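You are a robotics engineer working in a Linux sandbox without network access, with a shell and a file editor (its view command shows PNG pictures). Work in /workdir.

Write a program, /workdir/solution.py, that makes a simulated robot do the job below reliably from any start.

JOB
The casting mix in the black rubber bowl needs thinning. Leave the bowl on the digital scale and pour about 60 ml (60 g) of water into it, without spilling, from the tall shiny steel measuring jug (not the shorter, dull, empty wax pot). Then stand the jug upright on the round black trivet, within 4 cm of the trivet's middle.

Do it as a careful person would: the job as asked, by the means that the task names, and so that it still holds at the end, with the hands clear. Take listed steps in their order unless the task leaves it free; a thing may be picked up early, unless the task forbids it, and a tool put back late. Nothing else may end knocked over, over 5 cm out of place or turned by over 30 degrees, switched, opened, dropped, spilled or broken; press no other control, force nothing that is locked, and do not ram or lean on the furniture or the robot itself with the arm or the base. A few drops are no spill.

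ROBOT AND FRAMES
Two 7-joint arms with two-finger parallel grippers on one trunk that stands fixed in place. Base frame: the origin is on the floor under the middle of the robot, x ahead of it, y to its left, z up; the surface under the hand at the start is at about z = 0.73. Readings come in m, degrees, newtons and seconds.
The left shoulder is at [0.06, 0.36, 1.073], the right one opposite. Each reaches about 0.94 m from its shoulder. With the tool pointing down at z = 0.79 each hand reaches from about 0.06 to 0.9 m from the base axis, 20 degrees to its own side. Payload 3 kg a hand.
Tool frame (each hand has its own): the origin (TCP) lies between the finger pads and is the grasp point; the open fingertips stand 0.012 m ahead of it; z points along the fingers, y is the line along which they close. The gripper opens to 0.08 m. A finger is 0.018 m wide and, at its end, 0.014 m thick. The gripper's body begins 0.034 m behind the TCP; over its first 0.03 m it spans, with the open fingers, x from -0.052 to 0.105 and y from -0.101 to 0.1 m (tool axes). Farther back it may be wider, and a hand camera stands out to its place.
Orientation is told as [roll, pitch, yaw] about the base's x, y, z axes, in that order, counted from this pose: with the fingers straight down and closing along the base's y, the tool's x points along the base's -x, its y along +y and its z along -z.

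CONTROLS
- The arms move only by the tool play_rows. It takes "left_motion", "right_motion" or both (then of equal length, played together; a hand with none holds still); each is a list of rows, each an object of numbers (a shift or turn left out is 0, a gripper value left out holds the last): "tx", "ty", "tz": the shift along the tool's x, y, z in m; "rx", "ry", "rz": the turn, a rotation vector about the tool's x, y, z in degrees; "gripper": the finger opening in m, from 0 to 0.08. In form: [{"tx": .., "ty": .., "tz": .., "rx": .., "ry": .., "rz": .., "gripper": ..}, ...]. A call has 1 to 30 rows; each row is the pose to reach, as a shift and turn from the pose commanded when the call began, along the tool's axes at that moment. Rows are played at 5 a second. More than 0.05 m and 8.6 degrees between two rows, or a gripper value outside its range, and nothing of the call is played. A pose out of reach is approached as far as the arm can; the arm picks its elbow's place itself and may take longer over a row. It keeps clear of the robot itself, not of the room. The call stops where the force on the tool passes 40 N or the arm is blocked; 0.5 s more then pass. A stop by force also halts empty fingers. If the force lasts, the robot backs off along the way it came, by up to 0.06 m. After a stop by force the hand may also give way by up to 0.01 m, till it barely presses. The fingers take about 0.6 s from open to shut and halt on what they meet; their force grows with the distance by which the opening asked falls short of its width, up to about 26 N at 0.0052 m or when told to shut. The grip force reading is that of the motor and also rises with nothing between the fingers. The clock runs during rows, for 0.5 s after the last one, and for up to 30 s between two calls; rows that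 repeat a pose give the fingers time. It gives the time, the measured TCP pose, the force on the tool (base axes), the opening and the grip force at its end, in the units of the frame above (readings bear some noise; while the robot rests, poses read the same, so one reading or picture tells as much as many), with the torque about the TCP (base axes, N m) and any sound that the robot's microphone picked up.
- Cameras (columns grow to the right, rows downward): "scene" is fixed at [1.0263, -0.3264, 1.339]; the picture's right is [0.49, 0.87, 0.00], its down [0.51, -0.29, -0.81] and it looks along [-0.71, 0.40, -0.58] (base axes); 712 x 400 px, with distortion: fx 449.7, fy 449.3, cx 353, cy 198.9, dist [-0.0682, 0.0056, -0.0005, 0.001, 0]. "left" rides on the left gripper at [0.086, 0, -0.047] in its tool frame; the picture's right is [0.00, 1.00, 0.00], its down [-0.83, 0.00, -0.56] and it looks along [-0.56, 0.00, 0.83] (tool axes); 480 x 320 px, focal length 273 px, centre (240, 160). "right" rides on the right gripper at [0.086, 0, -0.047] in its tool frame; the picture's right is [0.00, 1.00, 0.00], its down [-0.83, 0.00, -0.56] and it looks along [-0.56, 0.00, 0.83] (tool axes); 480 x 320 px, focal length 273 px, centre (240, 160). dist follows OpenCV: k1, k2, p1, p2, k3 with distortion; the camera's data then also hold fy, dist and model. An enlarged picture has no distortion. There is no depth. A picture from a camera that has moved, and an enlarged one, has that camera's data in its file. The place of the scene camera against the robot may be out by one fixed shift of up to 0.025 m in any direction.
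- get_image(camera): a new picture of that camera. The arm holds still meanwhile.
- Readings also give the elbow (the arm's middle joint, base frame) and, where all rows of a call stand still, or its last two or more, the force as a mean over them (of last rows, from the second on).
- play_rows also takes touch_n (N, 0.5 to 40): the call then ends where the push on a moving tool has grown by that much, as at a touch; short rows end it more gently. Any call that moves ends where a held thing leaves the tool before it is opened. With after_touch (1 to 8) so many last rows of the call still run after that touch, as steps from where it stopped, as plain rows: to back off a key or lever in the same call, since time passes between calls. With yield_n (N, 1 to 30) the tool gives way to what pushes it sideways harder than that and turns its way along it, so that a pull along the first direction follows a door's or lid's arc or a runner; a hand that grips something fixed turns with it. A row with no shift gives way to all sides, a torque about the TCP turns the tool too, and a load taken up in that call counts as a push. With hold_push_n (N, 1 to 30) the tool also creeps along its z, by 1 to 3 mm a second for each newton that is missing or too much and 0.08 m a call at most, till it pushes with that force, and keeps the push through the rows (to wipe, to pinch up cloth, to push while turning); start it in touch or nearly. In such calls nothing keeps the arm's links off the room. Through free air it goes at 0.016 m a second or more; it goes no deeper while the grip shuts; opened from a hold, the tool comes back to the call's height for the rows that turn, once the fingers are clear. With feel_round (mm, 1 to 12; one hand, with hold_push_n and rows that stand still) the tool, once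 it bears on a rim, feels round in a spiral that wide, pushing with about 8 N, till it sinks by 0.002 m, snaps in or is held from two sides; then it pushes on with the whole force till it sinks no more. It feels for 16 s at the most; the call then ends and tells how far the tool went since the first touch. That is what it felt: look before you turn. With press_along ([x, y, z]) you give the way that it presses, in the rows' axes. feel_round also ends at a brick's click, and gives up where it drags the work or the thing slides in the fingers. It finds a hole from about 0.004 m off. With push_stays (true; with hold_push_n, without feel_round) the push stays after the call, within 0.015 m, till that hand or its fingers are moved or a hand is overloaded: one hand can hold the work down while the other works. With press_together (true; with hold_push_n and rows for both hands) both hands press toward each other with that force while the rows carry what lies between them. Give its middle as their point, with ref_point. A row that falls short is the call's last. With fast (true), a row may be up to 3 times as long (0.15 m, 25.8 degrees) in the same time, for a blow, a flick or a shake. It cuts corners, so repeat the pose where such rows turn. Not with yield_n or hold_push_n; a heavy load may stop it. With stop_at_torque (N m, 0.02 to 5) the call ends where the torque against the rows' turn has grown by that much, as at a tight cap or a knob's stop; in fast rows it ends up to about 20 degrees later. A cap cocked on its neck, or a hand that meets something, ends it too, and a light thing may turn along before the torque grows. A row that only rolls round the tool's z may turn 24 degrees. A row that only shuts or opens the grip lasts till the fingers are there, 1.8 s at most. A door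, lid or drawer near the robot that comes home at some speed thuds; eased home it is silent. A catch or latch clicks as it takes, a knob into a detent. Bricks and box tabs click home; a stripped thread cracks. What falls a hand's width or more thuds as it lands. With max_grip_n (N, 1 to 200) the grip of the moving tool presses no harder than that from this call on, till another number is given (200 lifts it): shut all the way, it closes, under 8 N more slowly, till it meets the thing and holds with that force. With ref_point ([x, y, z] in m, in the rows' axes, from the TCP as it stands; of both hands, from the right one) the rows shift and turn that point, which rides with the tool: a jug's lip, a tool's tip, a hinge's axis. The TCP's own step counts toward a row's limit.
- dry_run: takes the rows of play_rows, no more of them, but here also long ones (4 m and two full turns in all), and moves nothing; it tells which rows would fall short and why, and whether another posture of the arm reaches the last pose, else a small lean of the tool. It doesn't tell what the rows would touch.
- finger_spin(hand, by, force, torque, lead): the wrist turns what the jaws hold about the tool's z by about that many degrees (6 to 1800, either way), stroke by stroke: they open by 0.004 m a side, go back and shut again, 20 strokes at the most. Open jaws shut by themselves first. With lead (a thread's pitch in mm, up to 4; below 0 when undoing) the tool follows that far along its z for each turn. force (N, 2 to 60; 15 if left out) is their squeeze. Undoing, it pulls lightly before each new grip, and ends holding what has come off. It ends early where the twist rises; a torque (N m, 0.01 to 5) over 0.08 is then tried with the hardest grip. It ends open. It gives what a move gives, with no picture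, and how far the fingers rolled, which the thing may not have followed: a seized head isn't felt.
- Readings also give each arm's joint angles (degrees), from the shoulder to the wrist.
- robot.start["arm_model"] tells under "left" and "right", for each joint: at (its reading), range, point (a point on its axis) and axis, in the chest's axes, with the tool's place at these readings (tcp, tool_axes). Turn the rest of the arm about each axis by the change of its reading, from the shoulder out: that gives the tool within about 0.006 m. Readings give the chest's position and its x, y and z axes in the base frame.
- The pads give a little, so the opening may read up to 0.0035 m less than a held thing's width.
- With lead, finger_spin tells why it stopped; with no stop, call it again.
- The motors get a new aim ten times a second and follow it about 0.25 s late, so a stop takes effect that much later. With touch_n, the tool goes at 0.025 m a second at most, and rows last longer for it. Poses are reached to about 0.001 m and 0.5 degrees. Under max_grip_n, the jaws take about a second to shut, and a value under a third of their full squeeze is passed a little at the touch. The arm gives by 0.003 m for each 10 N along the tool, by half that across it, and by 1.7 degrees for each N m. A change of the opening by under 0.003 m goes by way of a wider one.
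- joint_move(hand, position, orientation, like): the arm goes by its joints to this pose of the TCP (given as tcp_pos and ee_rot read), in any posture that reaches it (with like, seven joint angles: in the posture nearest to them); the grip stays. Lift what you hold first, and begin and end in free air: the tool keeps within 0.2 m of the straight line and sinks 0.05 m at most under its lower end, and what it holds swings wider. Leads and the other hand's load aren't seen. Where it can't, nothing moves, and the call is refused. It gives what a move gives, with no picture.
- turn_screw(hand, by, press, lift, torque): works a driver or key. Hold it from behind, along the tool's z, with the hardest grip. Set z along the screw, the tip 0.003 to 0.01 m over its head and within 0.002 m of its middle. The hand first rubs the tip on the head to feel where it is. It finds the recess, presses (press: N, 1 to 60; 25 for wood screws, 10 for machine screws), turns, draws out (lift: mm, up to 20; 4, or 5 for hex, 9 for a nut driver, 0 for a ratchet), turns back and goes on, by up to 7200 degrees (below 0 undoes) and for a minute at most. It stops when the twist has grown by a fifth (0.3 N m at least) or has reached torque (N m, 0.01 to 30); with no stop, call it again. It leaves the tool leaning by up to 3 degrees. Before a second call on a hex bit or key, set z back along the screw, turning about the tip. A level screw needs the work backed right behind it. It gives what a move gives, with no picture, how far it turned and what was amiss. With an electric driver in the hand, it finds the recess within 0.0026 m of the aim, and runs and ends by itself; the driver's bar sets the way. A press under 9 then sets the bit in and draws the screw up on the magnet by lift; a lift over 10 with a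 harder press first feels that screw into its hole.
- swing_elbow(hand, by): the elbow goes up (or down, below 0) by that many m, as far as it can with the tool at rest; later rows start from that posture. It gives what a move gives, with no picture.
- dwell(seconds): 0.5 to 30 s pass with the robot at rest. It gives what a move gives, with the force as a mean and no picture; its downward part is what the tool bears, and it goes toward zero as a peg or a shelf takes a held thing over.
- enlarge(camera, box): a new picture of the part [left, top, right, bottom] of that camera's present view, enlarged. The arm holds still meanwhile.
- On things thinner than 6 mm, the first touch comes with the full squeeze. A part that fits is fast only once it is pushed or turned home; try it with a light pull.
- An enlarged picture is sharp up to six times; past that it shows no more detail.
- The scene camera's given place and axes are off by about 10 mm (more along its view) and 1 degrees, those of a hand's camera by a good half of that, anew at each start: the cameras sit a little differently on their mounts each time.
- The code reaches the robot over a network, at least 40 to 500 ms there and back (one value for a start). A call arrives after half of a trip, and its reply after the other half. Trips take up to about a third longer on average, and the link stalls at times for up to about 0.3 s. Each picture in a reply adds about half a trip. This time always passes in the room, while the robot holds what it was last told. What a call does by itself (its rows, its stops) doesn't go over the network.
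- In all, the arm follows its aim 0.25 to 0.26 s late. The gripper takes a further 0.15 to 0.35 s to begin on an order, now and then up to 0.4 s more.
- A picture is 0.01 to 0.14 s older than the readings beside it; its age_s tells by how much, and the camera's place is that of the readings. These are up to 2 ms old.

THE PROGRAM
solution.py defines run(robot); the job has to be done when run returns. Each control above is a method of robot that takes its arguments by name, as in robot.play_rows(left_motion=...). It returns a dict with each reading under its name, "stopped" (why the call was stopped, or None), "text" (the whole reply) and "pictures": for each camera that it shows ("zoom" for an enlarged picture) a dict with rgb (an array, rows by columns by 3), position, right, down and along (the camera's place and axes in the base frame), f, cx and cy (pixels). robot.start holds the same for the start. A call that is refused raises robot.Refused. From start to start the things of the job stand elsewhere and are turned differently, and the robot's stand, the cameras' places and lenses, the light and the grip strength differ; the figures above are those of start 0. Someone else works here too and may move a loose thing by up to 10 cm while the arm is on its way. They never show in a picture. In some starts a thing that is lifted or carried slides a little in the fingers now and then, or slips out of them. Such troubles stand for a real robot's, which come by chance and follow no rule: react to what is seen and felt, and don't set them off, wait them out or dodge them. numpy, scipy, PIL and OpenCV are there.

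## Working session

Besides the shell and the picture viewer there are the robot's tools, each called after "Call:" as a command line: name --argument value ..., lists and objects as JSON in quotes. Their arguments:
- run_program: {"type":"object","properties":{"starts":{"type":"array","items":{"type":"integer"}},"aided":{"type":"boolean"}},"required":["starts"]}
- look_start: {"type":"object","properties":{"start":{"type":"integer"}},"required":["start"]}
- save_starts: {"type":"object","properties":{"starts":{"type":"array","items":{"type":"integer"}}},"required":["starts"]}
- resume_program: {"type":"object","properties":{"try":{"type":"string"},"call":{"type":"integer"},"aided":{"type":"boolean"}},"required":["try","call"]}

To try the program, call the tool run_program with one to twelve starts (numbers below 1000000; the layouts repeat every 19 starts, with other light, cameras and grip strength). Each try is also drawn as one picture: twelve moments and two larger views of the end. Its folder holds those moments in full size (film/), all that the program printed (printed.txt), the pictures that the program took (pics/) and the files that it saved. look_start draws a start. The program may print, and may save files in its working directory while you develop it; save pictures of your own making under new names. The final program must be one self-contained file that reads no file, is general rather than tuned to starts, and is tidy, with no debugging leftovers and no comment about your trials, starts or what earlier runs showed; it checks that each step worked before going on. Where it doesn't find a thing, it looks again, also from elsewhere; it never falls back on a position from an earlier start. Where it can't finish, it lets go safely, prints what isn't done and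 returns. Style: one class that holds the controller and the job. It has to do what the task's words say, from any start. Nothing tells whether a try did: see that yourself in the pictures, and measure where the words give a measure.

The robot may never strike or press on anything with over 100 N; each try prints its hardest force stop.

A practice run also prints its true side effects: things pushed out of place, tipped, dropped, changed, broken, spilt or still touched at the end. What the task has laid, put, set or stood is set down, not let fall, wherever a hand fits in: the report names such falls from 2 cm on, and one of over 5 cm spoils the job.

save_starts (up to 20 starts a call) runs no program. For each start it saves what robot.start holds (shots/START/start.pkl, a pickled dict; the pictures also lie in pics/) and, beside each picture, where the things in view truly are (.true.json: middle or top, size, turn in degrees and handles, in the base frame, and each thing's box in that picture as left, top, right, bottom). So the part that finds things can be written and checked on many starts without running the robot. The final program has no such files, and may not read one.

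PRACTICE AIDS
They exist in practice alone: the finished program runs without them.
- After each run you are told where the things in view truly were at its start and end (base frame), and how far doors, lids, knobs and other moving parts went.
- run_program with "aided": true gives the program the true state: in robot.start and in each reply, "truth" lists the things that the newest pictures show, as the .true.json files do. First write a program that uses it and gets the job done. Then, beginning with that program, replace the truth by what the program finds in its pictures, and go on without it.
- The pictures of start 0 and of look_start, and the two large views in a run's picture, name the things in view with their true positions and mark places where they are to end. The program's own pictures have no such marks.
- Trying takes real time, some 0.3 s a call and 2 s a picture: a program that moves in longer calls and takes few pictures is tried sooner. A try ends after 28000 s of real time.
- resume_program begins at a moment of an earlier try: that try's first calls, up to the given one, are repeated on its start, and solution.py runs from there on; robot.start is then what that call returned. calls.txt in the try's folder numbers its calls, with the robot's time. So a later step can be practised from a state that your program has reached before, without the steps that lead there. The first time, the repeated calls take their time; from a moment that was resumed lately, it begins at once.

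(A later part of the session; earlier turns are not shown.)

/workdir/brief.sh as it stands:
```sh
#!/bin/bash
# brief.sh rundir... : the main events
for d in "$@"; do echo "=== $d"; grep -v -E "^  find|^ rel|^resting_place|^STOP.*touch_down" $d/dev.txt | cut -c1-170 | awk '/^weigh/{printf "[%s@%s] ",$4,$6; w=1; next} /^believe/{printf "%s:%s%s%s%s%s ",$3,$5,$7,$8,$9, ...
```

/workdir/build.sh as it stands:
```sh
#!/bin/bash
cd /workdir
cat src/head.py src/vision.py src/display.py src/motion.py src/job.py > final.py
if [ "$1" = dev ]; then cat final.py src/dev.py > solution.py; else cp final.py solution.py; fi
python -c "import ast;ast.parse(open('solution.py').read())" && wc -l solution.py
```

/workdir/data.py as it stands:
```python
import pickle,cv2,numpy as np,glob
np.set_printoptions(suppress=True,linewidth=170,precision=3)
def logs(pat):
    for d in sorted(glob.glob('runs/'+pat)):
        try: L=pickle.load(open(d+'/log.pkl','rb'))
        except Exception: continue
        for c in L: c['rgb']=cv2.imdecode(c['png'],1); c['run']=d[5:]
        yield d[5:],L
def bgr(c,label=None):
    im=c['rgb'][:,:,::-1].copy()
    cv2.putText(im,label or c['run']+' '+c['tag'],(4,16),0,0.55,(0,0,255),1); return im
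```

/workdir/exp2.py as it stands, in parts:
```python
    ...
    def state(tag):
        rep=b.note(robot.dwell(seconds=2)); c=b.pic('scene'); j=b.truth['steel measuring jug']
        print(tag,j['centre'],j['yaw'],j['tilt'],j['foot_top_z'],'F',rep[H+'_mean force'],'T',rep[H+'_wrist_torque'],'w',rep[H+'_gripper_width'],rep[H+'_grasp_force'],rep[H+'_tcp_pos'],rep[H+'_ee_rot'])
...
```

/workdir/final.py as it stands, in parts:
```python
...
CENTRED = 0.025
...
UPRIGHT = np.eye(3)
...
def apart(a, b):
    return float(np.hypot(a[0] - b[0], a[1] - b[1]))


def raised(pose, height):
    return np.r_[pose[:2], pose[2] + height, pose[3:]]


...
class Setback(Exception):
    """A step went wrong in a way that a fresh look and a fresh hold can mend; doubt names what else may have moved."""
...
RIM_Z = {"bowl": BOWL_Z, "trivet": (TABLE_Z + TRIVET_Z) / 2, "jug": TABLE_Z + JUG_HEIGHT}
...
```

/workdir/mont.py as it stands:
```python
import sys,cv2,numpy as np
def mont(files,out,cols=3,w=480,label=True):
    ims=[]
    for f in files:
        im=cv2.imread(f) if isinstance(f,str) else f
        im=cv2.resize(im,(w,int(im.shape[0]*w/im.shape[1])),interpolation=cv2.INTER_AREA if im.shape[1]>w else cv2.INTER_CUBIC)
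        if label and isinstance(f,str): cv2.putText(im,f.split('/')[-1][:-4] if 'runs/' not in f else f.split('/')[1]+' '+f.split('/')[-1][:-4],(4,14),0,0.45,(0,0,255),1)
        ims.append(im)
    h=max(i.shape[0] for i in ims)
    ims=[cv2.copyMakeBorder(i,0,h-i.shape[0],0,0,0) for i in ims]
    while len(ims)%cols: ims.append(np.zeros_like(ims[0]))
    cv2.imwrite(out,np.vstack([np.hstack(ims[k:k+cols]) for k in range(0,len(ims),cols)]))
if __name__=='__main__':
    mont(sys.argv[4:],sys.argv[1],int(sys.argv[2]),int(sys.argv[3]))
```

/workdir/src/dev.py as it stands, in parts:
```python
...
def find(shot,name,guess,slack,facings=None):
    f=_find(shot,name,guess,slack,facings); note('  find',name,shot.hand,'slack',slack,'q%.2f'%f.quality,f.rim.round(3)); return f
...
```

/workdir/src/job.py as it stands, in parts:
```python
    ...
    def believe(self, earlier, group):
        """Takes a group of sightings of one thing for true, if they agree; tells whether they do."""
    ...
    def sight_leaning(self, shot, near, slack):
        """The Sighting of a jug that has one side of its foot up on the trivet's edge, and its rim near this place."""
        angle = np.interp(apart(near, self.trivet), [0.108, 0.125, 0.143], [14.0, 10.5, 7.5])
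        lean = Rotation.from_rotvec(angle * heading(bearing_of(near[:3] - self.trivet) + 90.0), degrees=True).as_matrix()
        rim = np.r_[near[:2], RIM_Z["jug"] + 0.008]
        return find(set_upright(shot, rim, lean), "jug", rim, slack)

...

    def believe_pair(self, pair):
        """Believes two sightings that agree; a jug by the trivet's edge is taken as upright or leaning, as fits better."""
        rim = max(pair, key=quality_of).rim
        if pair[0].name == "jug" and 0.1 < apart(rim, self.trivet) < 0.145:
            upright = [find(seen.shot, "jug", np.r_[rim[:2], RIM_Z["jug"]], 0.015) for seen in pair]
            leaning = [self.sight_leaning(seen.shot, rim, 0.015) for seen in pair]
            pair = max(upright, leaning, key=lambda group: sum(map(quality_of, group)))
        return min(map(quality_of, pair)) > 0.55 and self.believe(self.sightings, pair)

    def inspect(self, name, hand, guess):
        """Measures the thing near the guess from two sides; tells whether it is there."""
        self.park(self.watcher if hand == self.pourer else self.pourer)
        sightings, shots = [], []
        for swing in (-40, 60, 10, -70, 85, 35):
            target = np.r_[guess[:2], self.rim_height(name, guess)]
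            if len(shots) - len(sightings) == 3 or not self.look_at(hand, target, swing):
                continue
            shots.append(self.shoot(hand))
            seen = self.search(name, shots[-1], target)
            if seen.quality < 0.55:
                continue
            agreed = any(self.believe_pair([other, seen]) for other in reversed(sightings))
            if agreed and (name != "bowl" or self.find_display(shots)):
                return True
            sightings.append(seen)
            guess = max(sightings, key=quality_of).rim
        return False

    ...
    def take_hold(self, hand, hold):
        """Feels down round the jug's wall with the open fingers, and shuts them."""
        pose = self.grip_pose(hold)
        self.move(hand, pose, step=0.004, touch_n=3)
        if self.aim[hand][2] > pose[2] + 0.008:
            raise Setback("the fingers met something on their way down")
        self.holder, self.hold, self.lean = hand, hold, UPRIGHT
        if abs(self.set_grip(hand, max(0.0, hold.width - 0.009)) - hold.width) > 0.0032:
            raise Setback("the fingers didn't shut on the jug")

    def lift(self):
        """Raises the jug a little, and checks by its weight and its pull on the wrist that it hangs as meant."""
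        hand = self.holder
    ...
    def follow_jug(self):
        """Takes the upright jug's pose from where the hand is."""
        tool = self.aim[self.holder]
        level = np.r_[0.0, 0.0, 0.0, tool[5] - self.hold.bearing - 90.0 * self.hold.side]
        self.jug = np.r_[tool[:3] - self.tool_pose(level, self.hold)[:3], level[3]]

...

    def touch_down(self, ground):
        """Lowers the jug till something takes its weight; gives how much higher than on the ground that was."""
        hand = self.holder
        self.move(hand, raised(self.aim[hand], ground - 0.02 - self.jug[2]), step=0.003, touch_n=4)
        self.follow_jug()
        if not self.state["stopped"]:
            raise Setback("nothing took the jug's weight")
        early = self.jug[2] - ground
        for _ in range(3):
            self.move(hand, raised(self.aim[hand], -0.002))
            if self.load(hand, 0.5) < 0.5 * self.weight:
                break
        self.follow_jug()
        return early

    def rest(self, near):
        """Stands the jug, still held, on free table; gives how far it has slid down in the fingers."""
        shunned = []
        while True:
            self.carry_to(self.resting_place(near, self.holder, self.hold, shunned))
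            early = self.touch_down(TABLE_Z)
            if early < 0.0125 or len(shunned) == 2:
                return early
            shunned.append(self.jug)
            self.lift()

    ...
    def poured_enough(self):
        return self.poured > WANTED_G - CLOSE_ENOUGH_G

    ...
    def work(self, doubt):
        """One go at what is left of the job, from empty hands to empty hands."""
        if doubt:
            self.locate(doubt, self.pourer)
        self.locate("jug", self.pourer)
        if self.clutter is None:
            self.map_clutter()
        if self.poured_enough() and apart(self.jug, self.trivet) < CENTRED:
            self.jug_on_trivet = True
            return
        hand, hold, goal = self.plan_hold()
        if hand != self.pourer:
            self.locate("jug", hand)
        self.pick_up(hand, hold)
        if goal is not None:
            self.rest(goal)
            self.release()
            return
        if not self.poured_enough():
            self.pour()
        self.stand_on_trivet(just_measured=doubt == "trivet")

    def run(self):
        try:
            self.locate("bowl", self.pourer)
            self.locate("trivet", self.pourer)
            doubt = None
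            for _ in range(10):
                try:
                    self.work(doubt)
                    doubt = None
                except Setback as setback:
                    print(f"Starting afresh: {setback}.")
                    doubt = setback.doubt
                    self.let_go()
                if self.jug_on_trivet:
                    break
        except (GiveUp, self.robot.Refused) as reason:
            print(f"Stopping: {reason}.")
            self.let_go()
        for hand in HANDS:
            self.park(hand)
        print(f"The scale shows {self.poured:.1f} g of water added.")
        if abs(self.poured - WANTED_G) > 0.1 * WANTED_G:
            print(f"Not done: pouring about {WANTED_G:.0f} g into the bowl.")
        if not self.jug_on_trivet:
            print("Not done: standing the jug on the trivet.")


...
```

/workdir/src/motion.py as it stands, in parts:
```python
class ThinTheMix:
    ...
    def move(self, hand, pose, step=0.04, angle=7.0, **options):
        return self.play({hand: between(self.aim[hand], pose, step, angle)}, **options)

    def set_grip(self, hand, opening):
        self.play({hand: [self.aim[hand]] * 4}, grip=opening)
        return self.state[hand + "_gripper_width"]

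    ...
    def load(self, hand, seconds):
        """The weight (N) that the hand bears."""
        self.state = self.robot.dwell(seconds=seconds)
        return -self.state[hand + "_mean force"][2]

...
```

Call:
run_program --starts '[30,21,24,26,32]' --aided true

```text
start 30: the program ran to its end; ended at 484 s after 247 calls; force stops 0; side effects: none; picture: runs/016_start30/film.png
truly, at the start (base frame, m): steel measuring jug middle [0.663, 0.095, 0.799], turned 96.0 degrees; rubber mixing bowl middle [0.728, -0.154, 0.803], turned 92.0 degrees; trivet top [0.401, -0.036, 0.744], turned -5.0 degrees; red jar lid middle [0.615, 0.28, 0.812], turned 70.0 degrees; yellow jar lid middle [0.52, 0.315, 0.812], turned 65.0 degrees; ribbed scale mat middle [0.726, -0.155, 0.758], turned 92.0 degrees; red pigment cap middle [0.745, -0.515, 0.825], turned 125.0 degrees; digital scale middle [0.755, -0.153, 0.743], turned 92.0 degrees; yellow pigment cap middle [0.83, -0.465, 0.825], turned 100.0 degrees; blue jar lid middle [0.42, 0.36, 0.812], turned 75.0 degrees; orange jar lid middle [0.625, 0.37, 0.812], turned 82.0 degrees; wax pellet jar middle [0.615, 0.28, 0.773], turned 70.0 degrees; wax pellet jar middle [0.52, 0.315, 0.773], turned 65.0 degrees; green jar lid middle [0.53, 0.405, 0.812], turned 90.0 degrees; stirring stick middle [0.778, 0.181, 0.804], turned -81.0 degrees; stirring stick middle [0.779, 0.194, 0.804], turned -110.0 degrees
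truly, at the end (base frame, m): steel measuring jug middle [0.391, -0.026, 0.813], turned 131.0 degrees; rubber mixing bowl middle [0.728, -0.154, 0.803], turned 92.0 degrees; purple jar lid middle [0.43, 0.45, 0.812], turned 80.0 degrees; wax pouring pot middle [0.607, 0.6, 0.848], turned 55.0 degrees; pail handle middle [0.436, -0.733, 0.849], turned to 122.0 degrees (shut 122.0, open 0.0); blue jar lid middle [0.42, 0.36, 0.812], turned 75.0 degrees; green jar lid middle [0.53, 0.405, 0.812], turned 90.0 degrees; wax melter plug middle [0.409, 0.725, 0.822], turned 90.0 degrees; wax pellet jar middle [0.43, 0.45, 0.773], turned 80.0 degrees; powder pail middle [0.5, -0.71, 0.825], turned 110.0 degrees; yellow jar lid middle [0.52, 0.315, 0.812], turned 65.0 degrees; wax pellet jar middle [0.42, 0.36, 0.773], turned 75.0 degrees; wax pellet jar middle [0.53, 0.405, 0.773], turned 90.0 degrees; orange jar lid middle [0.625, 0.37, 0.812], turned 82.0 degrees
truly, parts that move: power button slides from 0 (shut) to 1 (open) mm: -0 at the start, -0 to -0 on the way, -0 at the end; unit button slides from 0 (shut) to 1 (open) mm: -0 at the start, -0 to -0 on the way, -0 at the end; timer button slides from 0 (shut) to 1 (open) mm: -0 at the start, -0 to -0 on the way, -0 at the end; pail handle turns from 122 (shut) to 0 (open) degrees: 122 at the start, 122 to 122 on the way, 122 at the end; tare button slides from 0 (shut) to 1 (open) mm: -0 at the start, -0 to -0 on the way, -0 at the end
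Starting afresh: the jug isn't where it was.
Starting afresh: the fingers didn't shut on the jug.
Starting afresh: the jug no longer hangs in the hand.
Starting afresh: the jug no longer hangs in the hand.
Starting afresh: the jug no longer hangs in the hand.
MOVED steel measuring jug [0.384 0.064 0.812] [0.388 0.073 0.807] stand_on_trivet/stand_on_trivet/release/set_grip
Starting afresh: the jug isn't seen on the trivet's middle.
The scale shows 61.7 g of water added.

start 21: the program ran to its end; ended at 268 s after 140 calls; force stops 0; side effects: none; picture: runs/016_start21/film.png
truly, at the start (base frame, m): steel measuring jug middle [0.584, 0.079, 0.799], turned -86.0 degrees; rubber mixing bowl middle [0.628, -0.104, 0.803], turned 92.0 degrees; trivet top [0.342, 0.158, 0.744], turned 145.0 degrees; red jar lid middle [0.515, 0.33, 0.812], turned 70.0 degrees; yellow jar lid middle [0.42, 0.365, 0.812], turned 65.0 degrees; orange jar lid middle [0.525, 0.42, 0.812], turned 82.0 degrees; green jar lid middle [0.43, 0.455, 0.812], turned 90.0 degrees; ribbed scale mat middle [0.626, -0.104, 0.758], turned 92.0 degrees; blue jar lid middle [0.32, 0.41, 0.812], turned 75.0 degrees; digital scale middle [0.655, -0.103, 0.743], turned 92.0 degrees; wax pellet jar middle [0.515, 0.33, 0.773], turned 70.0 degrees; wax pellet jar middle [0.42, 0.365, 0.773], turned 65.0 degrees; yellow pigment cap middle [0.73, -0.415, 0.825], turned 100.0 degrees; wax pellet jar middle [0.525, 0.42, 0.773], turned 82.0 degrees; red pigment cap middle [0.645, -0.465, 0.825], turned 125.0 degrees; stirring stick middle [0.679, 0.245, 0.804], turned -110.0 degrees
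truly, at the end (base frame, m): steel measuring jug middle [0.332, 0.17, 0.813], turned 134.0 degrees; rubber mixing bowl middle [0.628, -0.104, 0.803], turned 92.0 degrees; wax pouring pot middle [0.507, 0.65, 0.848], turned 55.0 degrees; green jar lid middle [0.43, 0.455, 0.812], turned 90.0 degrees; pail handle middle [0.336, -0.683, 0.849], turned to 122.0 degrees (shut 122.0, open 0.0); orange jar lid middle [0.525, 0.42, 0.812], turned 82.0 degrees; blue jar lid middle [0.32, 0.41, 0.812], turned 75.0 degrees; powder pail middle [0.4, -0.66, 0.825], turned 110.0 degrees; yellow jar lid middle [0.42, 0.365, 0.812], turned 65.0 degrees; wax pellet jar middle [0.43, 0.455, 0.773], turned 90.0 degrees; red pigment cap middle [0.645, -0.465, 0.825], turned 125.0 degrees; red jar lid middle [0.515, 0.33, 0.812], turned 70.0 degrees; wax pellet jar middle [0.525, 0.42, 0.773], turned 82.0 degrees; wax melter middle [0.505, 0.635, 0.764], turned 90.0 degrees; wax pellet jar middle [0.32, 0.41, 0.773], turned 75.0 degrees; wax pellet jar middle [0.42, 0.365, 0.773], turned 65.0 degrees
truly, parts that move: unit button slides from 0 (shut) to 1 (open) mm: -0 at the start, -0 to -0 on the way, -0 at the end; timer button slides from 0 (shut) to 1 (open) mm: -0 at the start, -0 to -0 on the way, -0 at the end; power button slides from 0 (shut) to 1 (open) mm: -0 at the start, -0 to -0 on the way, -0 at the end; tare button slides from 0 (shut) to 1 (open) mm: -0 at the start, -0 to -0 on the way, -0 at the end; pail handle turns from 122 (shut) to 0 (open) degrees: 122 at the start, 122 to 122 on the way, 122 at the end
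Starting afresh: the jug isn't where it was.
Starting afresh: the fingers didn't shut on the jug.
Starting afresh: the trivet isn't under the jug.
The scale shows 59.7 g of water added.

start 24: the program ran to its end; ended at 373 s after 173 calls; force stops 0; side effects: none; picture: runs/016_start24/film.png
truly, at the start (base frame, m): steel measuring jug middle [0.502, -0.141, 0.799], turned -27.0 degrees; rubber mixing bowl middle [0.678, -0.154, 0.803], turned 92.0 degrees; trivet top [0.402, 0.156, 0.744], turned 83.0 degrees; red jar lid middle [0.565, 0.28, 0.812], turned 70.0 degrees; yellow jar lid middle [0.47, 0.315, 0.812], turned 65.0 degrees; orange jar lid middle [0.575, 0.37, 0.812], turned 82.0 degrees; wax pellet jar middle [0.565, 0.28, 0.773], turned 70.0 degrees; stirring stick middle [0.728, 0.181, 0.804], turned -81.0 degrees; stirring stick middle [0.729, 0.195, 0.804], turned -110.0 degrees; stirring stick middle [0.733, 0.168, 0.804], turned -52.0 degrees; green jar lid middle [0.48, 0.405, 0.812], turned 90.0 degrees; stirring stick middle [0.738, 0.207, 0.804], turned -142.0 degrees; wax pellet jar middle [0.47, 0.315, 0.773], turned 65.0 degrees; stirring stick middle [0.745, 0.16, 0.804], turned -22.0 degrees; stirring stick middle [0.751, 0.213, 0.804], turned -172.0 degrees; blue jar lid middle [0.37, 0.36, 0.812], turned 75.0 degrees
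truly, at the end (base frame, m): steel measuring jug middle [0.561, -0.169, 0.815], turned -30.0 degrees; rubber mixing bowl middle [0.678, -0.154, 0.803], turned 92.0 degrees; trivet top [0.402, 0.156, 0.744], turned 83.0 degrees; wax pouring pot middle [0.557, 0.6, 0.848], turned 55.0 degrees; purple jar lid middle [0.38, 0.45, 0.812], turned 80.0 degrees; green jar lid middle [0.48, 0.405, 0.812], turned 90.0 degrees; pail handle middle [0.386, -0.733, 0.849], turned to 122.0 degrees (shut 122.0, open 0.0); blue jar lid middle [0.37, 0.36, 0.812], turned 75.0 degrees; wax melter plug middle [0.359, 0.725, 0.822], turned 90.0 degrees; powder pail middle [0.45, -0.71, 0.825], turned 110.0 degrees; yellow jar lid middle [0.47, 0.315, 0.812], turned 65.0 degrees; wax pellet jar middle [0.38, 0.45, 0.773], turned 80.0 degrees; orange jar lid middle [0.575, 0.37, 0.812], turned 82.0 degrees; wax pellet jar middle [0.48, 0.405, 0.773], turned 90.0 degrees; wax melter middle [0.555, 0.585, 0.764], turned 90.0 degrees; red pigment cap middle [0.695, -0.515, 0.825], turned 125.0 degrees
truly, parts that move: tare button slides from 0 (shut) to 1 (open) mm: -0 at the start, -0 to -0 on the way, -0 at the end; unit button slides from 0 (shut) to 1 (open) mm: -0 at the start, -0 to -0 on the way, -0 at the end; power button slides from 0 (shut) to 1 (open) mm: -0 at the start, -0 to -0 on the way, -0 at the end; timer button slides from 0 (shut) to 1 (open) mm: -0 at the start, -0 to -0 on the way, -0 at the end; pail handle turns from 122 (shut) to 0 (open) degrees: 122 at the start, 122 to 122 on the way, 122 at the end
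Starting afresh: the jug isn't where it was.
Starting afresh: the fingers didn't shut on the jug.
MOVED steel measuring jug [ 0.502 -0.141  0.799] [ 0.561 -0.17   0.815] let_go/release
Stopping: the jug can't be found.
The scale shows 0.0 g of water added.
Not done: pouring about 60 g into the bowl.
Not done: standing the jug on the trivet.

start 26: the program ran to its end; ended at 588 s after 270 calls; force stops 0; side effects: none; picture: runs/016_start26/film.png
truly, at the start (base frame, m): steel measuring jug middle [0.59, 0.163, 0.799], turned 127.0 degrees; rubber mixing bowl middle [0.678, -0.104, 0.803], turned 92.0 degrees; trivet top [0.482, -0.14, 0.744], turned -38.0 degrees; red jar lid middle [0.565, 0.33, 0.812], turned 70.0 degrees; yellow jar lid middle [0.47, 0.365, 0.812], turned 65.0 degrees; orange jar lid middle [0.575, 0.42, 0.812], turned 82.0 degrees; wax pellet jar middle [0.565, 0.33, 0.773], turned 70.0 degrees; stirring stick middle [0.728, 0.231, 0.804], turned -81.0 degrees; stirring stick middle [0.729, 0.245, 0.804], turned -110.0 degrees; stirring stick middle [0.733, 0.218, 0.804], turned -52.0 degrees; wax pellet jar middle [0.47, 0.365, 0.773], turned 65.0 degrees; stirring stick middle [0.738, 0.257, 0.804], turned -142.0 degrees; stirring stick middle [0.745, 0.21, 0.804], turned -22.0 degrees; green jar lid middle [0.48, 0.455, 0.812], turned 90.0 degrees; stirring stick middle [0.751, 0.263, 0.804], turned -172.0 degrees; stirring stick middle [0.758, 0.207, 0.804], turned 7.0 degrees
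truly, at the end (base frame, m): steel measuring jug middle [0.478, 0.002, 0.799], turned 151.0 degrees; rubber mixing bowl middle [0.678, -0.104, 0.803], turned 92.0 degrees; trivet top [0.482, -0.14, 0.744], turned -38.0 degrees; purple jar lid middle [0.38, 0.5, 0.812], turned 80.0 degrees; pail handle middle [0.386, -0.683, 0.849], turned to 122.0 degrees (shut 122.0, open 0.0); green jar lid middle [0.48, 0.455, 0.812], turned 90.0 degrees; wax pouring pot middle [0.557, 0.65, 0.848], turned 55.0 degrees; blue jar lid middle [0.37, 0.41, 0.812], turned 75.0 degrees; powder pail middle [0.45, -0.66, 0.825], turned 110.0 degrees; yellow jar lid middle [0.47, 0.365, 0.812], turned 65.0 degrees; orange jar lid middle [0.575, 0.42, 0.812], turned 82.0 degrees; wax pellet jar middle [0.38, 0.5, 0.773], turned 80.0 degrees; wax pellet jar middle [0.48, 0.455, 0.773], turned 90.0 degrees; wax pellet jar middle [0.37, 0.41, 0.773], turned 75.0 degrees; red jar lid middle [0.565, 0.33, 0.812], turned 70.0 degrees; wax pellet jar middle [0.47, 0.365, 0.773], turned 65.0 degrees
truly, parts that move: tare button slides from 0 (shut) to 1 (open) mm: -0 at the start, -0 to -0 on the way, -0 at the end; unit button slides from 0 (shut) to 1 (open) mm: -0 at the start, -0 to -0 on the way, -0 at the end; power button slides from 0 (shut) to 1 (open) mm: -0 at the start, -0 to -0 on the way, -0 at the end; timer button slides from 0 (shut) to 1 (open) mm: -0 at the start, -0 to -0 on the way, -0 at the end; pail handle turns from 122 (shut) to 0 (open) degrees: 122 at the start, 122 to 122 on the way, 122 at the end
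Starting afresh: the jug isn't where it was.
Starting afresh: the fingers met something on their way down.
Starting afresh: the jug no longer hangs in the hand.
Starting afresh: the jug no longer hangs in the hand.
Stopping: the jug can't be found.
The scale shows 61.4 g of water added.
Not done: standing the jug on the trivet.

start 32: the program ran to its end; ended at 270 s after 142 calls; force stops 0; side effects: none; picture: runs/016_start32/film.png
truly, at the start (base frame, m): steel measuring jug middle [0.65, 0.026, 0.799], turned 166.0 degrees; rubber mixing bowl middle [0.678, -0.154, 0.803], turned 92.0 degrees; trivet top [0.386, 0.153, 0.744], turned 129.0 degrees; red jar lid middle [0.565, 0.28, 0.812], turned 70.0 degrees; stirring stick middle [0.729, 0.195, 0.804], turned -110.0 degrees; stirring stick middle [0.728, 0.181, 0.804], turned -81.0 degrees; stirring stick middle [0.738, 0.207, 0.804], turned -142.0 degrees; stirring stick middle [0.733, 0.168, 0.804], turned -52.0 degrees; stirring stick middle [0.751, 0.213, 0.804], turned -172.0 degrees; stirring stick middle [0.745, 0.16, 0.804], turned -22.0 degrees; stirring stick middle [0.765, 0.211, 0.804], turned 159.0 degrees; orange jar lid middle [0.575, 0.37, 0.812], turned 82.0 degrees; stirring stick middle [0.758, 0.157, 0.804], turned 7.0 degrees; stirring stick middle [0.776, 0.203, 0.804], turned 130.0 degrees; stirring stick middle [0.772, 0.162, 0.804], turned 37.0 degrees; stirring stick middle [0.782, 0.19, 0.804], turned 99.0 degrees
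truly, at the end (base frame, m): steel measuring jug middle [0.377, 0.166, 0.813], turned 127.0 degrees; rubber mixing bowl middle [0.678, -0.154, 0.803], turned 92.0 degrees; wax pouring pot middle [0.557, 0.6, 0.848], turned 55.0 degrees; purple jar lid middle [0.38, 0.45, 0.812], turned 80.0 degrees; green jar lid middle [0.48, 0.405, 0.812], turned 90.0 degrees; pail handle middle [0.386, -0.733, 0.849], turned to 122.0 degrees (shut 122.0, open 0.0); blue jar lid middle [0.37, 0.36, 0.812], turned 75.0 degrees; wax melter plug middle [0.359, 0.725, 0.822], turned 90.0 degrees; powder pail middle [0.45, -0.71, 0.825], turned 110.0 degrees; wax pellet jar middle [0.38, 0.45, 0.773], turned 80.0 degrees; yellow jar lid middle [0.47, 0.315, 0.812], turned 65.0 degrees; orange jar lid middle [0.575, 0.37, 0.812], turned 82.0 degrees; wax pellet jar middle [0.48, 0.405, 0.773], turned 90.0 degrees; wax melter middle [0.555, 0.585, 0.764], turned 90.0 degrees; red pigment cap middle [0.695, -0.515, 0.825], turned 125.0 degrees; wax pellet jar middle [0.37, 0.36, 0.773], turned 75.0 degrees
truly, parts that move: tare button slides from 0 (shut) to 1 (open) mm: -0 at the start, -0 to -0 on the way, -0 at the end; unit button slides from 0 (shut) to 1 (open) mm: -0 at the start, -0 to -0 on the way, -0 at the end; power button slides from 0 (shut) to 1 (open) mm: -0 at the start, -0 to -0 on the way, -0 at the end; timer button slides from 0 (shut) to 1 (open) mm: -0 at the start, -0 to -0 on the way, -0 at the end; pail handle turns from 122 (shut) to 0 (open) degrees: 122 at the start, 122 to 122 on the way, 122 at the end
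Starting afresh: the jug isn't where it was.
Starting afresh: the fingers met something on their way down.
Starting afresh: the trivet isn't under the jug.
The scale shows 58.9 g of water added.
```

```bash
cd /workdir && ./brief.sh runs/016_start24 runs/016_start26 runs/016_start30 | cut -c1-420; grep -n -E "FAKE|MOVED|STOP| rel|find" runs/016_start24/dev.txt | sed -n 12,40p | cut -c1-230
```

```text
=== runs/016_start24
bowl:True[-0.0.] 
find_display True 2
bowl:True[-0.1.] trivet:True[1.2.] trivet:True[0.1.] jug:True[-0.1.]1 jug:False[-0.1.]1 
plan_hold 22 36.8 ('right', Hold(bearing=0.0, radius=0.067, height=0.107, side=-1, opening=0.062, width=0.047), array([ 0.48819839, -0.13358414,  0.73      , 93.59920949]
FAKE [ 0.   -0.06  0.  ]
FAKE [ 0.026  0.086  0.    14.103]
jug:True[-0.1.]0 
plan_hold 30 50.3 ('right', Hold(bearing=0.0, radius=0.067, height=0.107, side=-1, opening=0.062, width=0.047), array([ 0.48845513, -0.1334809 ,  0.73      , 93.22950239]
jug:True[-0.1.]1 
FAKE [-2.8000e-02  3.0000e-03  0.0000e+00  1.6135e+01]
MOVED steel measuring jug [ 0.502 -0.141  0.799] [ 0.561 -0.17   0.815] -27.0 -30.0 at let_go/release 69.0 {'left': [0.4208, 0.52, 1.1841], 'right': [0.5263, -0.1425, 0.9
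jug:False[-88.31.]20 jug:False[-88.31.]20 jug:False[-88.31.]20 jug:False[-88.31.]20 jug:False[-88.31.]20 jug:False[-88.31.]20 jug:False[-88.31.]20 jug:False[-88.31.]20 jug:False[-88.31.]20 jug:False[-88.31.]20 jug:False[-88.31.]20 jug:False[-88.31.]20 jug:False[-88.31.]20 jug:False[-88.31.]20 jug:False[-88.31.]20 jug:False[-88.31.]20 jug:False[-88.31.]20 jug:False[-88.31.]20 jug:False[-88.31.]20 jug:False[-88.31.]20 
Starting afresh: the jug isn't where it was.
Starting afresh: the fingers didn't shut on the jug.
MOVED steel measuring jug [ 0.502 -0.141  0.799] [ 0.561 -0.17   0.815] let_go/release
Stopping: the jug can't be found.
The scale shows 0.0 g of water added.
Not done: pouring about 60 g into the bowl.
Not done: standing the jug on the trivet.
=== runs/016_start26
bowl:True[-0.1.] 
find_display True 3
bowl:True[-0.1.] trivet:True[2.2.] trivet:True[1.1.] jug:True[-0.1.]0 jug:True[-0.1.]0 
plan_hold 23 31.7 ('right', Hold(bearing=0.0, radius=0.067, height=0.107, side=1, opening=0.062, width=0.047), None)
FAKE [-0.    0.08  0.  ]
FAKE [ 0.029 -0.077  0.     7.333]
jug:True[-1.1.]0 
plan_hold 32 46.1 ('right', Hold(bearing=0.0, radius=0.067, height=0.107, side=1, opening=0.062, width=0.047), None)
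jug:True[-1.1.]0 
FAKE [ -0.017  -0.044   0.    -16.565]
STOP 36 pick_up/pick_up/take_hold stopped in row 10 (right hand): the force on the tool changed by as much as was asked; the commanded pose now 
jug:True[-0.0.]-1 
plan_hold 43 64.2 ('right', Hold(bearing=0.0, radius=0.067, height=0.107, side=1, opening=0.062, width=0.047), None)
jug:True[-0.0.]-1 lift(8.40 [0.-4.]) td(-0.0005) lift(8.49 [-1.-3.]) [247.6@5.0] [253.7@51.06] [271.7@52.95] [296.8@54.26] [303.3@54.07] [309.0@53.98] td(0.0276) lift(8.04 [5.-0.]) 
STOP 106 pour/check_hold/rest/carry_to/carry stopped in row 6 (right hand): the held thing left the tool; the commanded pose is now the measured one
jug:True[0.0.]0 
plan_hold 117 188.2 ('right', Hold(bearing=0.0, radius=0.067, height=0.107, side=1, opening=0.062, width=0.047), None)
jug:True[0.0.]0 lift(8.05 [-0.-0.]) 
STOP 126 stand_on_trivet/stand_on_trivet/carry_to/carry stopped in row 11 (right hand): the held thing left the tool; the commanded pose is now the measured one
jug:False[4.-36.]-17 jug:False[4.-36.]-17 jug:False[4.-36.]-17 jug:False[4.-36.]-17 jug:False[4.-36.]-17 jug:False[4.-36.]-17 jug:False[4.-36.]-17 jug:False[4.-36.]-17 jug:False[4.-36.]-17 jug:False[4.-36.]-17 jug:False[4.-36.]-17 jug:False[4.-36.]-17 jug:False[4.-36.]-17 jug:False[4.-36.]-17 jug:False[4.-36.]-17 jug:False[4.-36.]-17 jug:False[4.-36.]-17 jug:False[4.-36.]-17 jug:False[4.-36.]-17 jug:False[4.-36.]-17 
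LEAN 13.0 true 0 D 0.108 False [0.69, 0.61]
jug:False[4.-36.]-17 
LEAN 13.8 true 0 D 0.109 False [0.73, 0.69]
jug:False[4.-36.]-17 jug:False[4.-36.]-17 jug:False[4.-36.]-17 jug:False[4.-36.]-17 jug:False[4.-36.]-17 jug:False[4.-36.]-17 jug:False[4.-36.]-17 jug:False[4.-36.]-17 jug:False[4.-36.]-17 jug:False[4.-36.]-17 jug:False[4.-36.]-17 jug:False[4.-36.]-17 jug:False[4.-36.]-17 jug:False[4.-36.]-17 jug:False[4.-36.]-17 jug:False[4.-36.]-17 jug:False[4.-36.]-17 jug:False[4.-36.]-17 jug:False[4.-36.]-17 jug:False[4.-36.]-17 
LEAN 14.0 true 0 D 0.103 False [0.71, 0.68]
jug:False[4.-36.]-17 jug:False[4.-36.]-17 jug:False[4.-36.]-17 
LEAN 14.0 true 0 D 0.103 False [0.71, 0.7]
jug:False[4.-36.]-17 jug:False[4.-36.]-17 
LEAN 12.8 true 0 D 0.108 False [0.72, 0.63]
jug:False[4.-36.]-17 
LEAN 12.6 true 0 D 0.109 False [0.69, 0.69]
jug:False[4.-36.]-17 
LEAN 14.0 true 0 D 0.103 False [0.71, 0.7]
jug:False[4.-36.]-17 jug:False[4.-36.]-17 
Starting afresh: the jug isn't where it was.
Starting afresh: the fingers met something on their way down.
Starting afresh: the jug no longer hangs in the hand.
Starting afresh: the jug no longer hangs in the hand.
Stopping: the jug can't be found.
The scale shows 61.4 g of water added.
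Not done: standing the jug on the trivet.
=== runs/016_start30
bowl:True[1.-2.] 
find_display True 1
bowl:True[1.-2.] trivet:True[2.0.] trivet:True[2.0.] jug:True[1.-1.]-2 jug:True[1.-1.]-1 
plan_hold 23 36.0 ('left', Hold(bearing=0.0, radius=0.067, height=0.107, side=1, opening=0.062, width=0.047), array([ 6.42073997e-01,  1.97137470e-02,  7.30000000e-01, -8
jug:True[-0.-0.]-1 
FAKE [-0.009  0.088  0.   ]
FAKE [-3.0000e-03 -5.2000e-02  0.0000e+00 -1.3932e+01]
jug:True[0.-1.]-1 
plan_hold 40 72.4 ('left', Hold(bearing=0.0, radius=0.067, height=0.107, side=1, opening=0.062, width=0.047), array([ 6.53426968e-01,  4.94481102e-02,  7.30000000e-01, -6
jug:True[-0.-0.]-1 jug:True[-0.0.]-1 
FAKE [ 0.016  0.056  0.    -9.582]
jug:True[0.-1.]-1 
plan_hold 66 124.9 ('left', Hold(bearing=0.0, radius=0.067, height=0.107, side=1, opening=0.062, width=0.047), array([ 6.53440609e-01,  4.95259429e-02,  7.30000000e-01, -
jug:True[-0.0.]-1 jug:True[-0.0.]-1 lift(8.39 [0.-4.]) td(-0.001) jug:True[1.-2.]0 
plan_hold 93 182.2 ('right', Hold(bearing=0.0, radius=0.067, height=0.107, side=1, opening=0.062, width=0.047), None)
jug:True[1.-2.]0 
STOP 104 let_go/release stopped in row 1 (right hand): the held thing left the tool; the commanded pose is now the measured one
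jug:True[1.-1.]-1 
plan_hold 111 213.2 ('right', Hold(bearing=0.0, radius=0.067, height=0.107, side=1, opening=0.062, width=0.047), None)
jug:True[1.-1.]-1 
STOP 122 let_go/release stopped in row 1 (right hand): the held thing left the tool; the commanded pose is now the measured one
jug:True[1.-2.]0 
plan_hold 129 243.9 ('right', Hold(bearing=0.0, radius=0.067, height=0.107, side=1, opening=0.062, width=0.047), None)
jug:True[1.-1.]-1 
STOP 140 let_go/release stopped in row 1 (right hand): the held thing left the tool; the commanded pose is now the measured one
jug:True[1.-1.]0 
plan_hold 147 274.9 ('right', Hold(bearing=0.0, radius=0.067, height=0.107, side=1, opening=0.062, width=0.047), None)
jug:True[1.-1.]-1 lift(8.53 [6.-2.]) td(0.0005) lift(8.50 [-0.-1.]) [247.6@5.0] [252.2@51.0] [269.1@53.0] [295.7@54.34] [300.3@54.21] [305.8@54.59] [309.3@54.29] td(0.0026) lift(7.82 [1.-7.]) td(-0.0004) 
MOVED steel measuring jug [0.384 0.064 0.812] [0.388 0.073 0.807] 127.0 129.0 at stand_on_trivet/stand_on_trivet/release/set_grip 414.0 {'left': [0.4169, 0.5217, 1.18], '
trivet:True[1.-1.] 
LEAN 12.8 true 14 D 0.115 True [0.76, 0.72]
jug:True[2.-15.]-2 
plan_hold 232 439.7 ('right', Hold(bearing=0.0, radius=0.067, height=0.107, side=1, opening=0.062, width=0.047), None)
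LEAN 12.8 true 14 D 0.115 True [0.76, 0.72, 0.8]
jug:True[2.-15.]-2 lift(7.94 [2.2.]) td(0.0012) 
Starting afresh: the jug isn't where it was.
Starting afresh: the fingers didn't shut on the jug.
Starting afresh: the jug no longer hangs in the hand.
Starting afresh: the jug no longer hangs in the hand.
Starting afresh: the jug no longer hangs in the hand.
MOVED steel measuring jug [0.384 0.064 0.812] [0.388 0.073 0.807] stand_on_trivet/stand_on_trivet/release/set_grip
Starting afresh: the jug isn't seen on the trivet's middle.
The scale shows 61.7 g of water added.
16:  find jug right slack 0.03 q0.85 [ 4.88000e-01 -1.34000e-01  8.68000e-01  1.53517e+02]
18:  find jug left slack 0.03 q0.96 [ 4.87000e-01 -1.33000e-01  8.68000e-01  1.51858e+02]
19:  find jug right slack 0.03 q0.84 [ 4.89000e-01 -1.37000e-01  8.68000e-01  1.56266e+02]
22:FAKE [ 0.   -0.06  0.  ]
23:FAKE [ 0.026  0.086  0.    14.103]
24:  find jug right slack 0.012 q0.00 [ 0.514 -0.047  0.868]
25:  find jug right slack 0.03 q0.30 [ 0.535 -0.018  0.868  6.861]
26:  find jug right slack 0.11 q0.87 [ 4.89000e-01 -1.33000e-01  8.68000e-01  1.53025e+02]
27:  find jug right slack 0.03 q0.84 [ 4.8800e-01 -1.3300e-01  8.6800e-01  1.5344e+02]
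30:  find jug right slack 0.012 q0.84 [ 4.89000e-01 -1.34000e-01  8.68000e-01  1.54827e+02]
32:FAKE [-2.8000e-02  3.0000e-03  0.0000e+00  1.6135e+01]
33: rel 35 pick_up/pick_up/take_hold/set_grip 61.6 [ 3. 25. 38. -0.] w 0.0382 0.1 F -0.2 T [-0.008 -0.012 -0.02 ] roll -0.1 z 0.8369
34:MOVED steel measuring jug [ 0.502 -0.141  0.799] [ 0.561 -0.17   0.815] -27.0 -30.0 at let_go/release 69.0 {'left': [0.4208, 0.52, 1.1841], 'right': [0.5263, -0.1425, 0.9812]}
35:  find jug right slack 0.03 q0.30 [ 4.94000e-01 -1.49000e-01  8.68000e-01  3.12077e+02]
36:  find jug right slack 0.11 q0.44 [ 5.20000e-01 -1.45000e-01  8.68000e-01  1.49127e+02]
37:  find jug right slack 0.03 q0.23 [ 4.64000e-01 -1.26000e-01  8.68000e-01  1.88464e+02]
38:  find jug right slack 0.11 q0.57 [  0.534  -0.173   0.868 147.053]
39:  find jug right slack 0.03 q0.53 [ 5.35000e-01 -1.58000e-01  8.68000e-01  2.30317e+02]
40:  find jug right slack 0.11 q0.53 [ 5.35000e-01 -1.58000e-01  8.68000e-01  2.30317e+02]
41:  find jug right slack 0.03 q0.70 [  0.531  -0.164   0.868 149.773]
43:  find jug right slack 0.03 q0.36 [ 0.524 -0.16   0.868 66.824]
44:  find jug right slack 0.11 q0.35 [  0.575  -0.186   0.868 107.151]
45:  find jug right slack 0.03 q0.59 [  0.538  -0.163   0.868 150.461]
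46:  find jug right slack 0.11 q0.57 [  0.535  -0.163   0.868 152.103]
47:  find jug right slack 0.03 q0.44 [ 5.44000e-01 -1.80000e-01  8.68000e-01  3.19301e+02]
48:  find jug right slack 0.11 q0.44 [ 5.44000e-01 -1.80000e-01  8.68000e-01  3.19301e+02]
49:  find jug right slack 0.03 q0.54 [  0.532  -0.16    0.868 156.649]
50:  find jug right slack 0.11 q0.54 [  0.532  -0.16    0.868 156.649]
51:  find jug right slack 0.03 q0.57 [  0.532  -0.164   0.868 148.95 ]
```

```bash
cd /workdir && grep -E "^ rel|STOP|SOUND|^lift|^touch" runs/016_start30/dev.txt | sed -n 6,26p | cut -c1-210; echo; grep -E "^ rel|STOP|SOUND|^lift|^touch" runs/016_start26/dev.txt | tail -22 | cut -c1-210; grep -n -E "^ *(9[89]|10[0-4]) " runs/016_start30/calls.txt | cut -c1-250
```

```text
 rel 98 pick_up/pick_up/take_hold/set_grip 195.1 [ -0. -51.  38.  -0.] w 0.0478 41.3 F -0.3 T [ 0.139 -0.012  0.01 ] roll 0.3 z 0.8373
 rel 99 pick_up/pick_up/lift 197.2 [ -1. -45.  69.   0.] w 0.038 0.7 F 3.7 T [-0.13   0.008  0.08 ] roll 0.0 z 0.8682
STOP 104 let_go/release stopped in row 1 (right hand): the held thing left the tool; the commanded pose is now the measured one
 rel 116 pick_up/pick_up/take_hold/set_grip 226.1 [  1. -51.  37.  -0.] w 0.0478 42.2 F 1.2 T [0.324 0.065 0.04 ] roll 0.3 z 0.8363
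 rel 117 pick_up/pick_up/lift 228.1 [  0. -46.  67.  -1.] w 0.0399 8.8 F -0.5 T [ 0.216 -0.03   0.08 ] roll 0.6 z 0.8663
STOP 122 let_go/release stopped in row 1 (right hand): the held thing left the tool; the commanded pose is now the measured one
 rel 134 pick_up/pick_up/take_hold/set_grip 257.1 [  0. -52.  37.  -0.] w 0.0474 41.7 F 1.4 T [0.248 0.046 0.1  ] roll 0.5 z 0.8363
 rel 135 pick_up/pick_up/lift 259.1 [  0. -45.  68.   0.] w 0.0383 1.4 F 0.7 T [0.012 0.028 0.01 ] roll 0.0 z 0.8669
STOP 140 let_go/release stopped in row 1 (right hand): the held thing left the tool; the commanded pose is now the measured one
 rel 152 pick_up/pick_up/take_hold/set_grip 288.1 [  0. -52.  38.  -0.] w 0.0478 42.6 F -0.3 T [0.142 0.025 0.07 ] roll 0.3 z 0.8375
lift 154 292.7 8.53 lever miss [ 6. -2.]
STOP 156 pour/check_hold/rest/touch_down stopped in row 12 (right hand): the force on the tool changed by as much as was asked; the commanded pose now 
touch_down 158 300.8 0.0005
lift 160 305.6 8.5 lever miss [-0. -1.]
 rel 168 pour/watch_scale/weigh 313.5 [  0. -52.  39.   0.] w 0.0477 41.3 F -8.5 T [0.584 0.011 0.02 ] roll 0.0 z 0.8666
 rel 171 pour/pour_dashes/tip 320.0 [  0. -53.  39.  -4.] w 0.0469 38.2 F -8.9 T [ 0.37  -0.041 -0.03 ] roll 23.6 z 0.9297
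 rel 172 pour/pour_dashes/tip 324.6 [  0. -54.  38.  -4.] w 0.0469 38.5 F -8.1 T [ 0.052 -0.014 -0.01 ] roll 45.9 z 0.9714
 rel 173 pour/pour_dashes/dash/tip 328.0 [  0. -53.  38.  -4.] w 0.0469 38.2 F -8.7 T [ 0.002 -0.014  0.   ] roll 50.9 z 0.9761
 rel 174 pour/pour_dashes/dash/tip 331.2 [  0. -53.  38.  -3.] w 0.0469 38.4 F -8.4 T [0.064 0.002 0.02 ] roll 46.0 z 0.9707
 rel 176 pour/pour_dashes/dash/weigh 333.0 [  0. -53.  38.  -3.] w 0.0469 38.0 F -8.6 T [ 0.066 -0.012  0.01 ] roll 46.0 z 0.9707
 rel 178 pour/pour_dashes/dash/tip 337.0 [ -0. -53.  39.  -4.] w 0.0469 38.3 F -8.6 T [-0.022  0.004 -0.02 ] roll 52.7 z 0.9788

 rel 75 pour/pour_dashes/dash/weigh 125.3 [  0. -54.  36.  -3.] w 0.0472 30.0 F -8.6 T [ 0.05  -0.019  0.02 ] roll 48.4 z 0.973
 rel 77 pour/pour_dashes/dash/tip 128.9 [ -0. -53.  36.  -4.] w 0.0472 29.9 F -8.7 T [0.   0.   0.03] roll 54.5 z 0.9798
 rel 78 pour/pour_dashes/dash/tip 132.1 [ -0. -53.  36.  -4.] w 0.0472 30.1 F -8.1 T [ 0.057  0.003 -0.02 ] roll 49.6 z 0.9734
 rel 80 pour/pour_dashes/dash/weigh 133.4 [ -0. -53.  36.  -4.] w 0.0472 29.8 F -7.5 T [ 0.042  0.016 -0.01 ] roll 49.6 z 0.9734
 rel 82 pour/pour_dashes/dash/tip 136.9 [  1. -53.  36.  -3.] w 0.0472 30.0 F -8.0 T [ 0.    0.   -0.01] roll 54.0 z 0.9795
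 rel 83 pour/pour_dashes/dash/tip 139.9 [  0. -54.  36.  -3.] w 0.0472 30.0 F -8.8 T [ 0.009 -0.035  0.02 ] roll 49.2 z 0.974
 rel 85 pour/pour_dashes/dash/weigh 141.2 [  0. -54.  36.  -3.] w 0.0472 29.5 F -8.1 T [ 0.027  0.03  -0.04 ] roll 49.2 z 0.974
 rel 87 pour/pour_dashes/dash/tip 144.6 [ -0. -54.  36.  -3.] w 0.0472 29.8 F -8.3 T [-0.008  0.021  0.01 ] roll 54.2 z 0.9797
 rel 88 pour/pour_dashes/dash/tip 147.7 [  1. -53.  36.  -3.] w 0.0472 29.6 F -7.6 T [0.042 0.002 0.   ] roll 49.2 z 0.9735
 rel 90 pour/pour_dashes/dash/weigh 149.0 [  1. -53.  36.  -3.] w 0.0472 29.8 F -7.6 T [ 0.036 -0.02   0.01 ] roll 49.2 z 0.9735
 rel 92 pour/right_jug/tip 152.5 [  0. -53.  38.  -4.] w 0.0469 30.0 F -7.8 T [ 0.305 -0.008  0.   ] roll 24.0 z 0.931
 rel 93 pour/right_jug/tip 155.6 [ -0. -53.  39.   2.] w 0.0469 29.3 F -8.3 T [ 0.553 -0.016 -0.02 ] roll 0.7 z 0.8644
 rel 97 pour/check_hold/rest/touch_down 163.4 [ -0. -53.  43.   2.] w 0.047 29.8 F -7.8 T [ 0.588 -0.008 -0.02 ] roll 0.4 z 0.8646
STOP 97 pour/check_hold/rest/touch_down stopped in row 2 (right hand): the force on the tool changed by as much as was asked; the commanded pose now l
touch_down 103 169.3 0.0276
lift 105 173.2 8.04 lever miss [ 5. -0.]
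 rel 106 pour/check_hold/rest/carry_to/carry 174.9 [  3. -34.  76.   0.] w 0.0379 0.1 F -0.2 T [0.014 0.001 0.02 ] roll 0.0 z 0.8748
STOP 106 pour/check_hold/rest/carry_to/carry stopped in row 6 (right hand): the held thing left the tool; the commanded pose is now the measured one
 rel 122 pick_up/pick_up/take_hold/set_grip 199.4 [  1. -52.  38.  -0.] w 0.0478 32.2 F 1.0 T [ 0.276  0.012 -0.01 ] roll 0.5 z 0.8372
lift 124 204.6 8.05 lever miss [-0. -0.]
 rel 126 stand_on_trivet/stand_on_trivet/carry_to/carry 209.4 [-18. -24.  70.  -0.] w 0.0382 0.1 F 0.5 T [ 0.043 -0.027  0.04 ] roll -0.1 z 0.8689
STOP 126 stand_on_trivet/stand_on_trivet/carry_to/carry stopped in row 11 (right hand): the held thing left the tool; the commanded pose is now the measured one
98:98 195.1 s play_rows
99:99 197.2 s play_rows
100:100 198.5 s dwell
101:101 199.8 s dwell
102:102 201.1 s dwell
103:103 202.4 s dwell
104:104 203.3 s play_rows
```

```bash
cd /workdir && python - <<'E'
def sub(f,a,b):
    s=open(f).read(); assert s.count(a)==1,(f,a,s.count(a)); open(f,'w').write(s.replace(a,b))
s=open('src/job.py').read()
a=s.index('    def believe_pair(self'); b=s.index('    def inspect(self')
s=s[:a]+'''    def believe_pair(self, pair):
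        """Believes two sightings that agree; a jug by the trivet may stand on it, lean on it or stand on the table."""
        rim = max(pair, key=quality_of).rim
        distance = apart(rim, self.trivet) if pair[0].name == "jug" else np.inf
        stances = [pair]
        if distance < 0.145:
            stances.append([find(seen.shot, "jug", np.r_[rim[:2], RIM_Z["jug"]], 0.015) for seen in pair])
        if 0.1 < distance < 0.145:
            stances[0] = [self.sight_leaning(seen.shot, rim, 0.015) for seen in pair]
            stances.sort(key=lambda group: -sum(map(quality_of, group)))
        return any(min(map(quality_of, group)) > 0.55 and self.believe(self.sightings, group) for group in stances)

'''+s[b:]
a=s.index('    def touch_down(self'); b=s.index('    def rest(self')
s=s[:a]+'''    def touch_down(self, ground):
        """Lowers the jug till something takes its weight; gives how much higher than on the ground that was."""
        hand = self.holder
        for _ in range(3):
            self.move(hand, raised(self.aim[hand], ground - 0.02 - self.jug[2]), step=0.003, touch_n=4)
            self.follow_jug()
            if not self.state["stopped"]:
                break
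            early = self.jug[2] - ground
            for _ in range(3):
                self.move(hand, raised(self.aim[hand], -0.002))
                self.follow_jug()
                if self.load(hand, 0.5) < 0.5 * self.weight:
                    return early
        raise Setback("nothing took the jug's weight")

'''+s[b:]
open('src/job.py','w').write(s)
sub('src/job.py','''        self.holder, self.hold, self.lean = hand, hold, UPRIGHT
        if abs(self.set_grip(hand, max(0.0, hold.width - 0.009)) - hold.width) > 0.0032:
            raise Setback("the fingers didn't shut on the jug")
''','''        if abs(self.set_grip(hand, max(0.0, hold.width - 0.009)) - hold.width) > 0.0032:
            self.set_grip(hand, hold.opening)
            raise Setback("the fingers didn't shut on the jug")
        self.holder, self.hold, self.lean = hand, hold, UPRIGHT
''')
sub('src/job.py','''        if self.poured_enough() and apart(self.jug, self.trivet) < CENTRED:''','''        if self.poured_enough() and apart(self.jug, self.trivet) < CENTRED and self.jug[2] > RIM_Z["trivet"]:''')
sub('src/job.py','for _ in range(10):','for _ in range(14):')
E
grep -n "self.holder" src/motion.py; ./build.sh dev
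```

```text
20:        self.holder = self.hold = self.weight = None
63:                    self.aim[hand] = part[-1] if hand == self.holder else part[-1] + miss / 2
1241 solution.py
```

```bash
cd /workdir && python - <<'E'
def sub(f,a,b):
    s=open(f).read(); assert s.count(a)==1,(f,a,s.count(a)); open(f,'w').write(s.replace(a,b))
sub('src/job.py','''        if abs(self.set_grip(hand, max(0.0, hold.width - 0.009)) - hold.width) > 0.0032:
            self.set_grip(hand, hold.opening)
            raise Setback("the fingers didn't shut on the jug")
        self.holder, self.hold, self.lean = hand, hold, UPRIGHT
''','''        self.holder, self.hold, self.lean = hand, hold, UPRIGHT
        if abs(self.set_grip(hand, max(0.0, hold.width - 0.009)) - hold.width) > 0.0032:
            self.set_grip(hand, hold.opening)
            raise Setback("the fingers didn't shut on the jug")
''')
E
./build.sh dev
cat > t6.py <<'E'
from data import *
from mont import mont
for run,L in logs('016_start30'):
    ims=[bgr(c,f"{run} t={c['time']}") for c in L if c['path'].endswith('stand_on_trivet')]
    print(len(ims)); mont(ims,'v/a.png',3,480)
E
python t6.py; grep -n "find trivet" runs/016_start30/dev.txt | tail -8
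```

```text
1241 solution.py
3
10:  find trivet right slack 0.03 q0.96 [ 0.402 -0.034  0.737  0.   ]
12:  find trivet left slack 0.03 q0.99 [ 0.4   -0.031  0.737 -0.   ]
13:  find trivet right slack 0.03 q0.91 [ 0.407 -0.033  0.737 -0.   ]
133:  find trivet right slack 0.015 q0.59 [ 0.405  0.045  0.737 -0.   ]
138:  find trivet right slack 0.03 q0.30 [0.413 0.028 0.737 0.   ]
139:  find trivet right slack 0.11 q0.98 [ 0.403 -0.038  0.737  0.   ]
140:  find trivet right slack 0.03 q0.91 [ 0.402 -0.036  0.737 -0.   ]
173:  find trivet right slack 0.015 q0.71 [ 0.403 -0.037  0.737 -0.   ]
```

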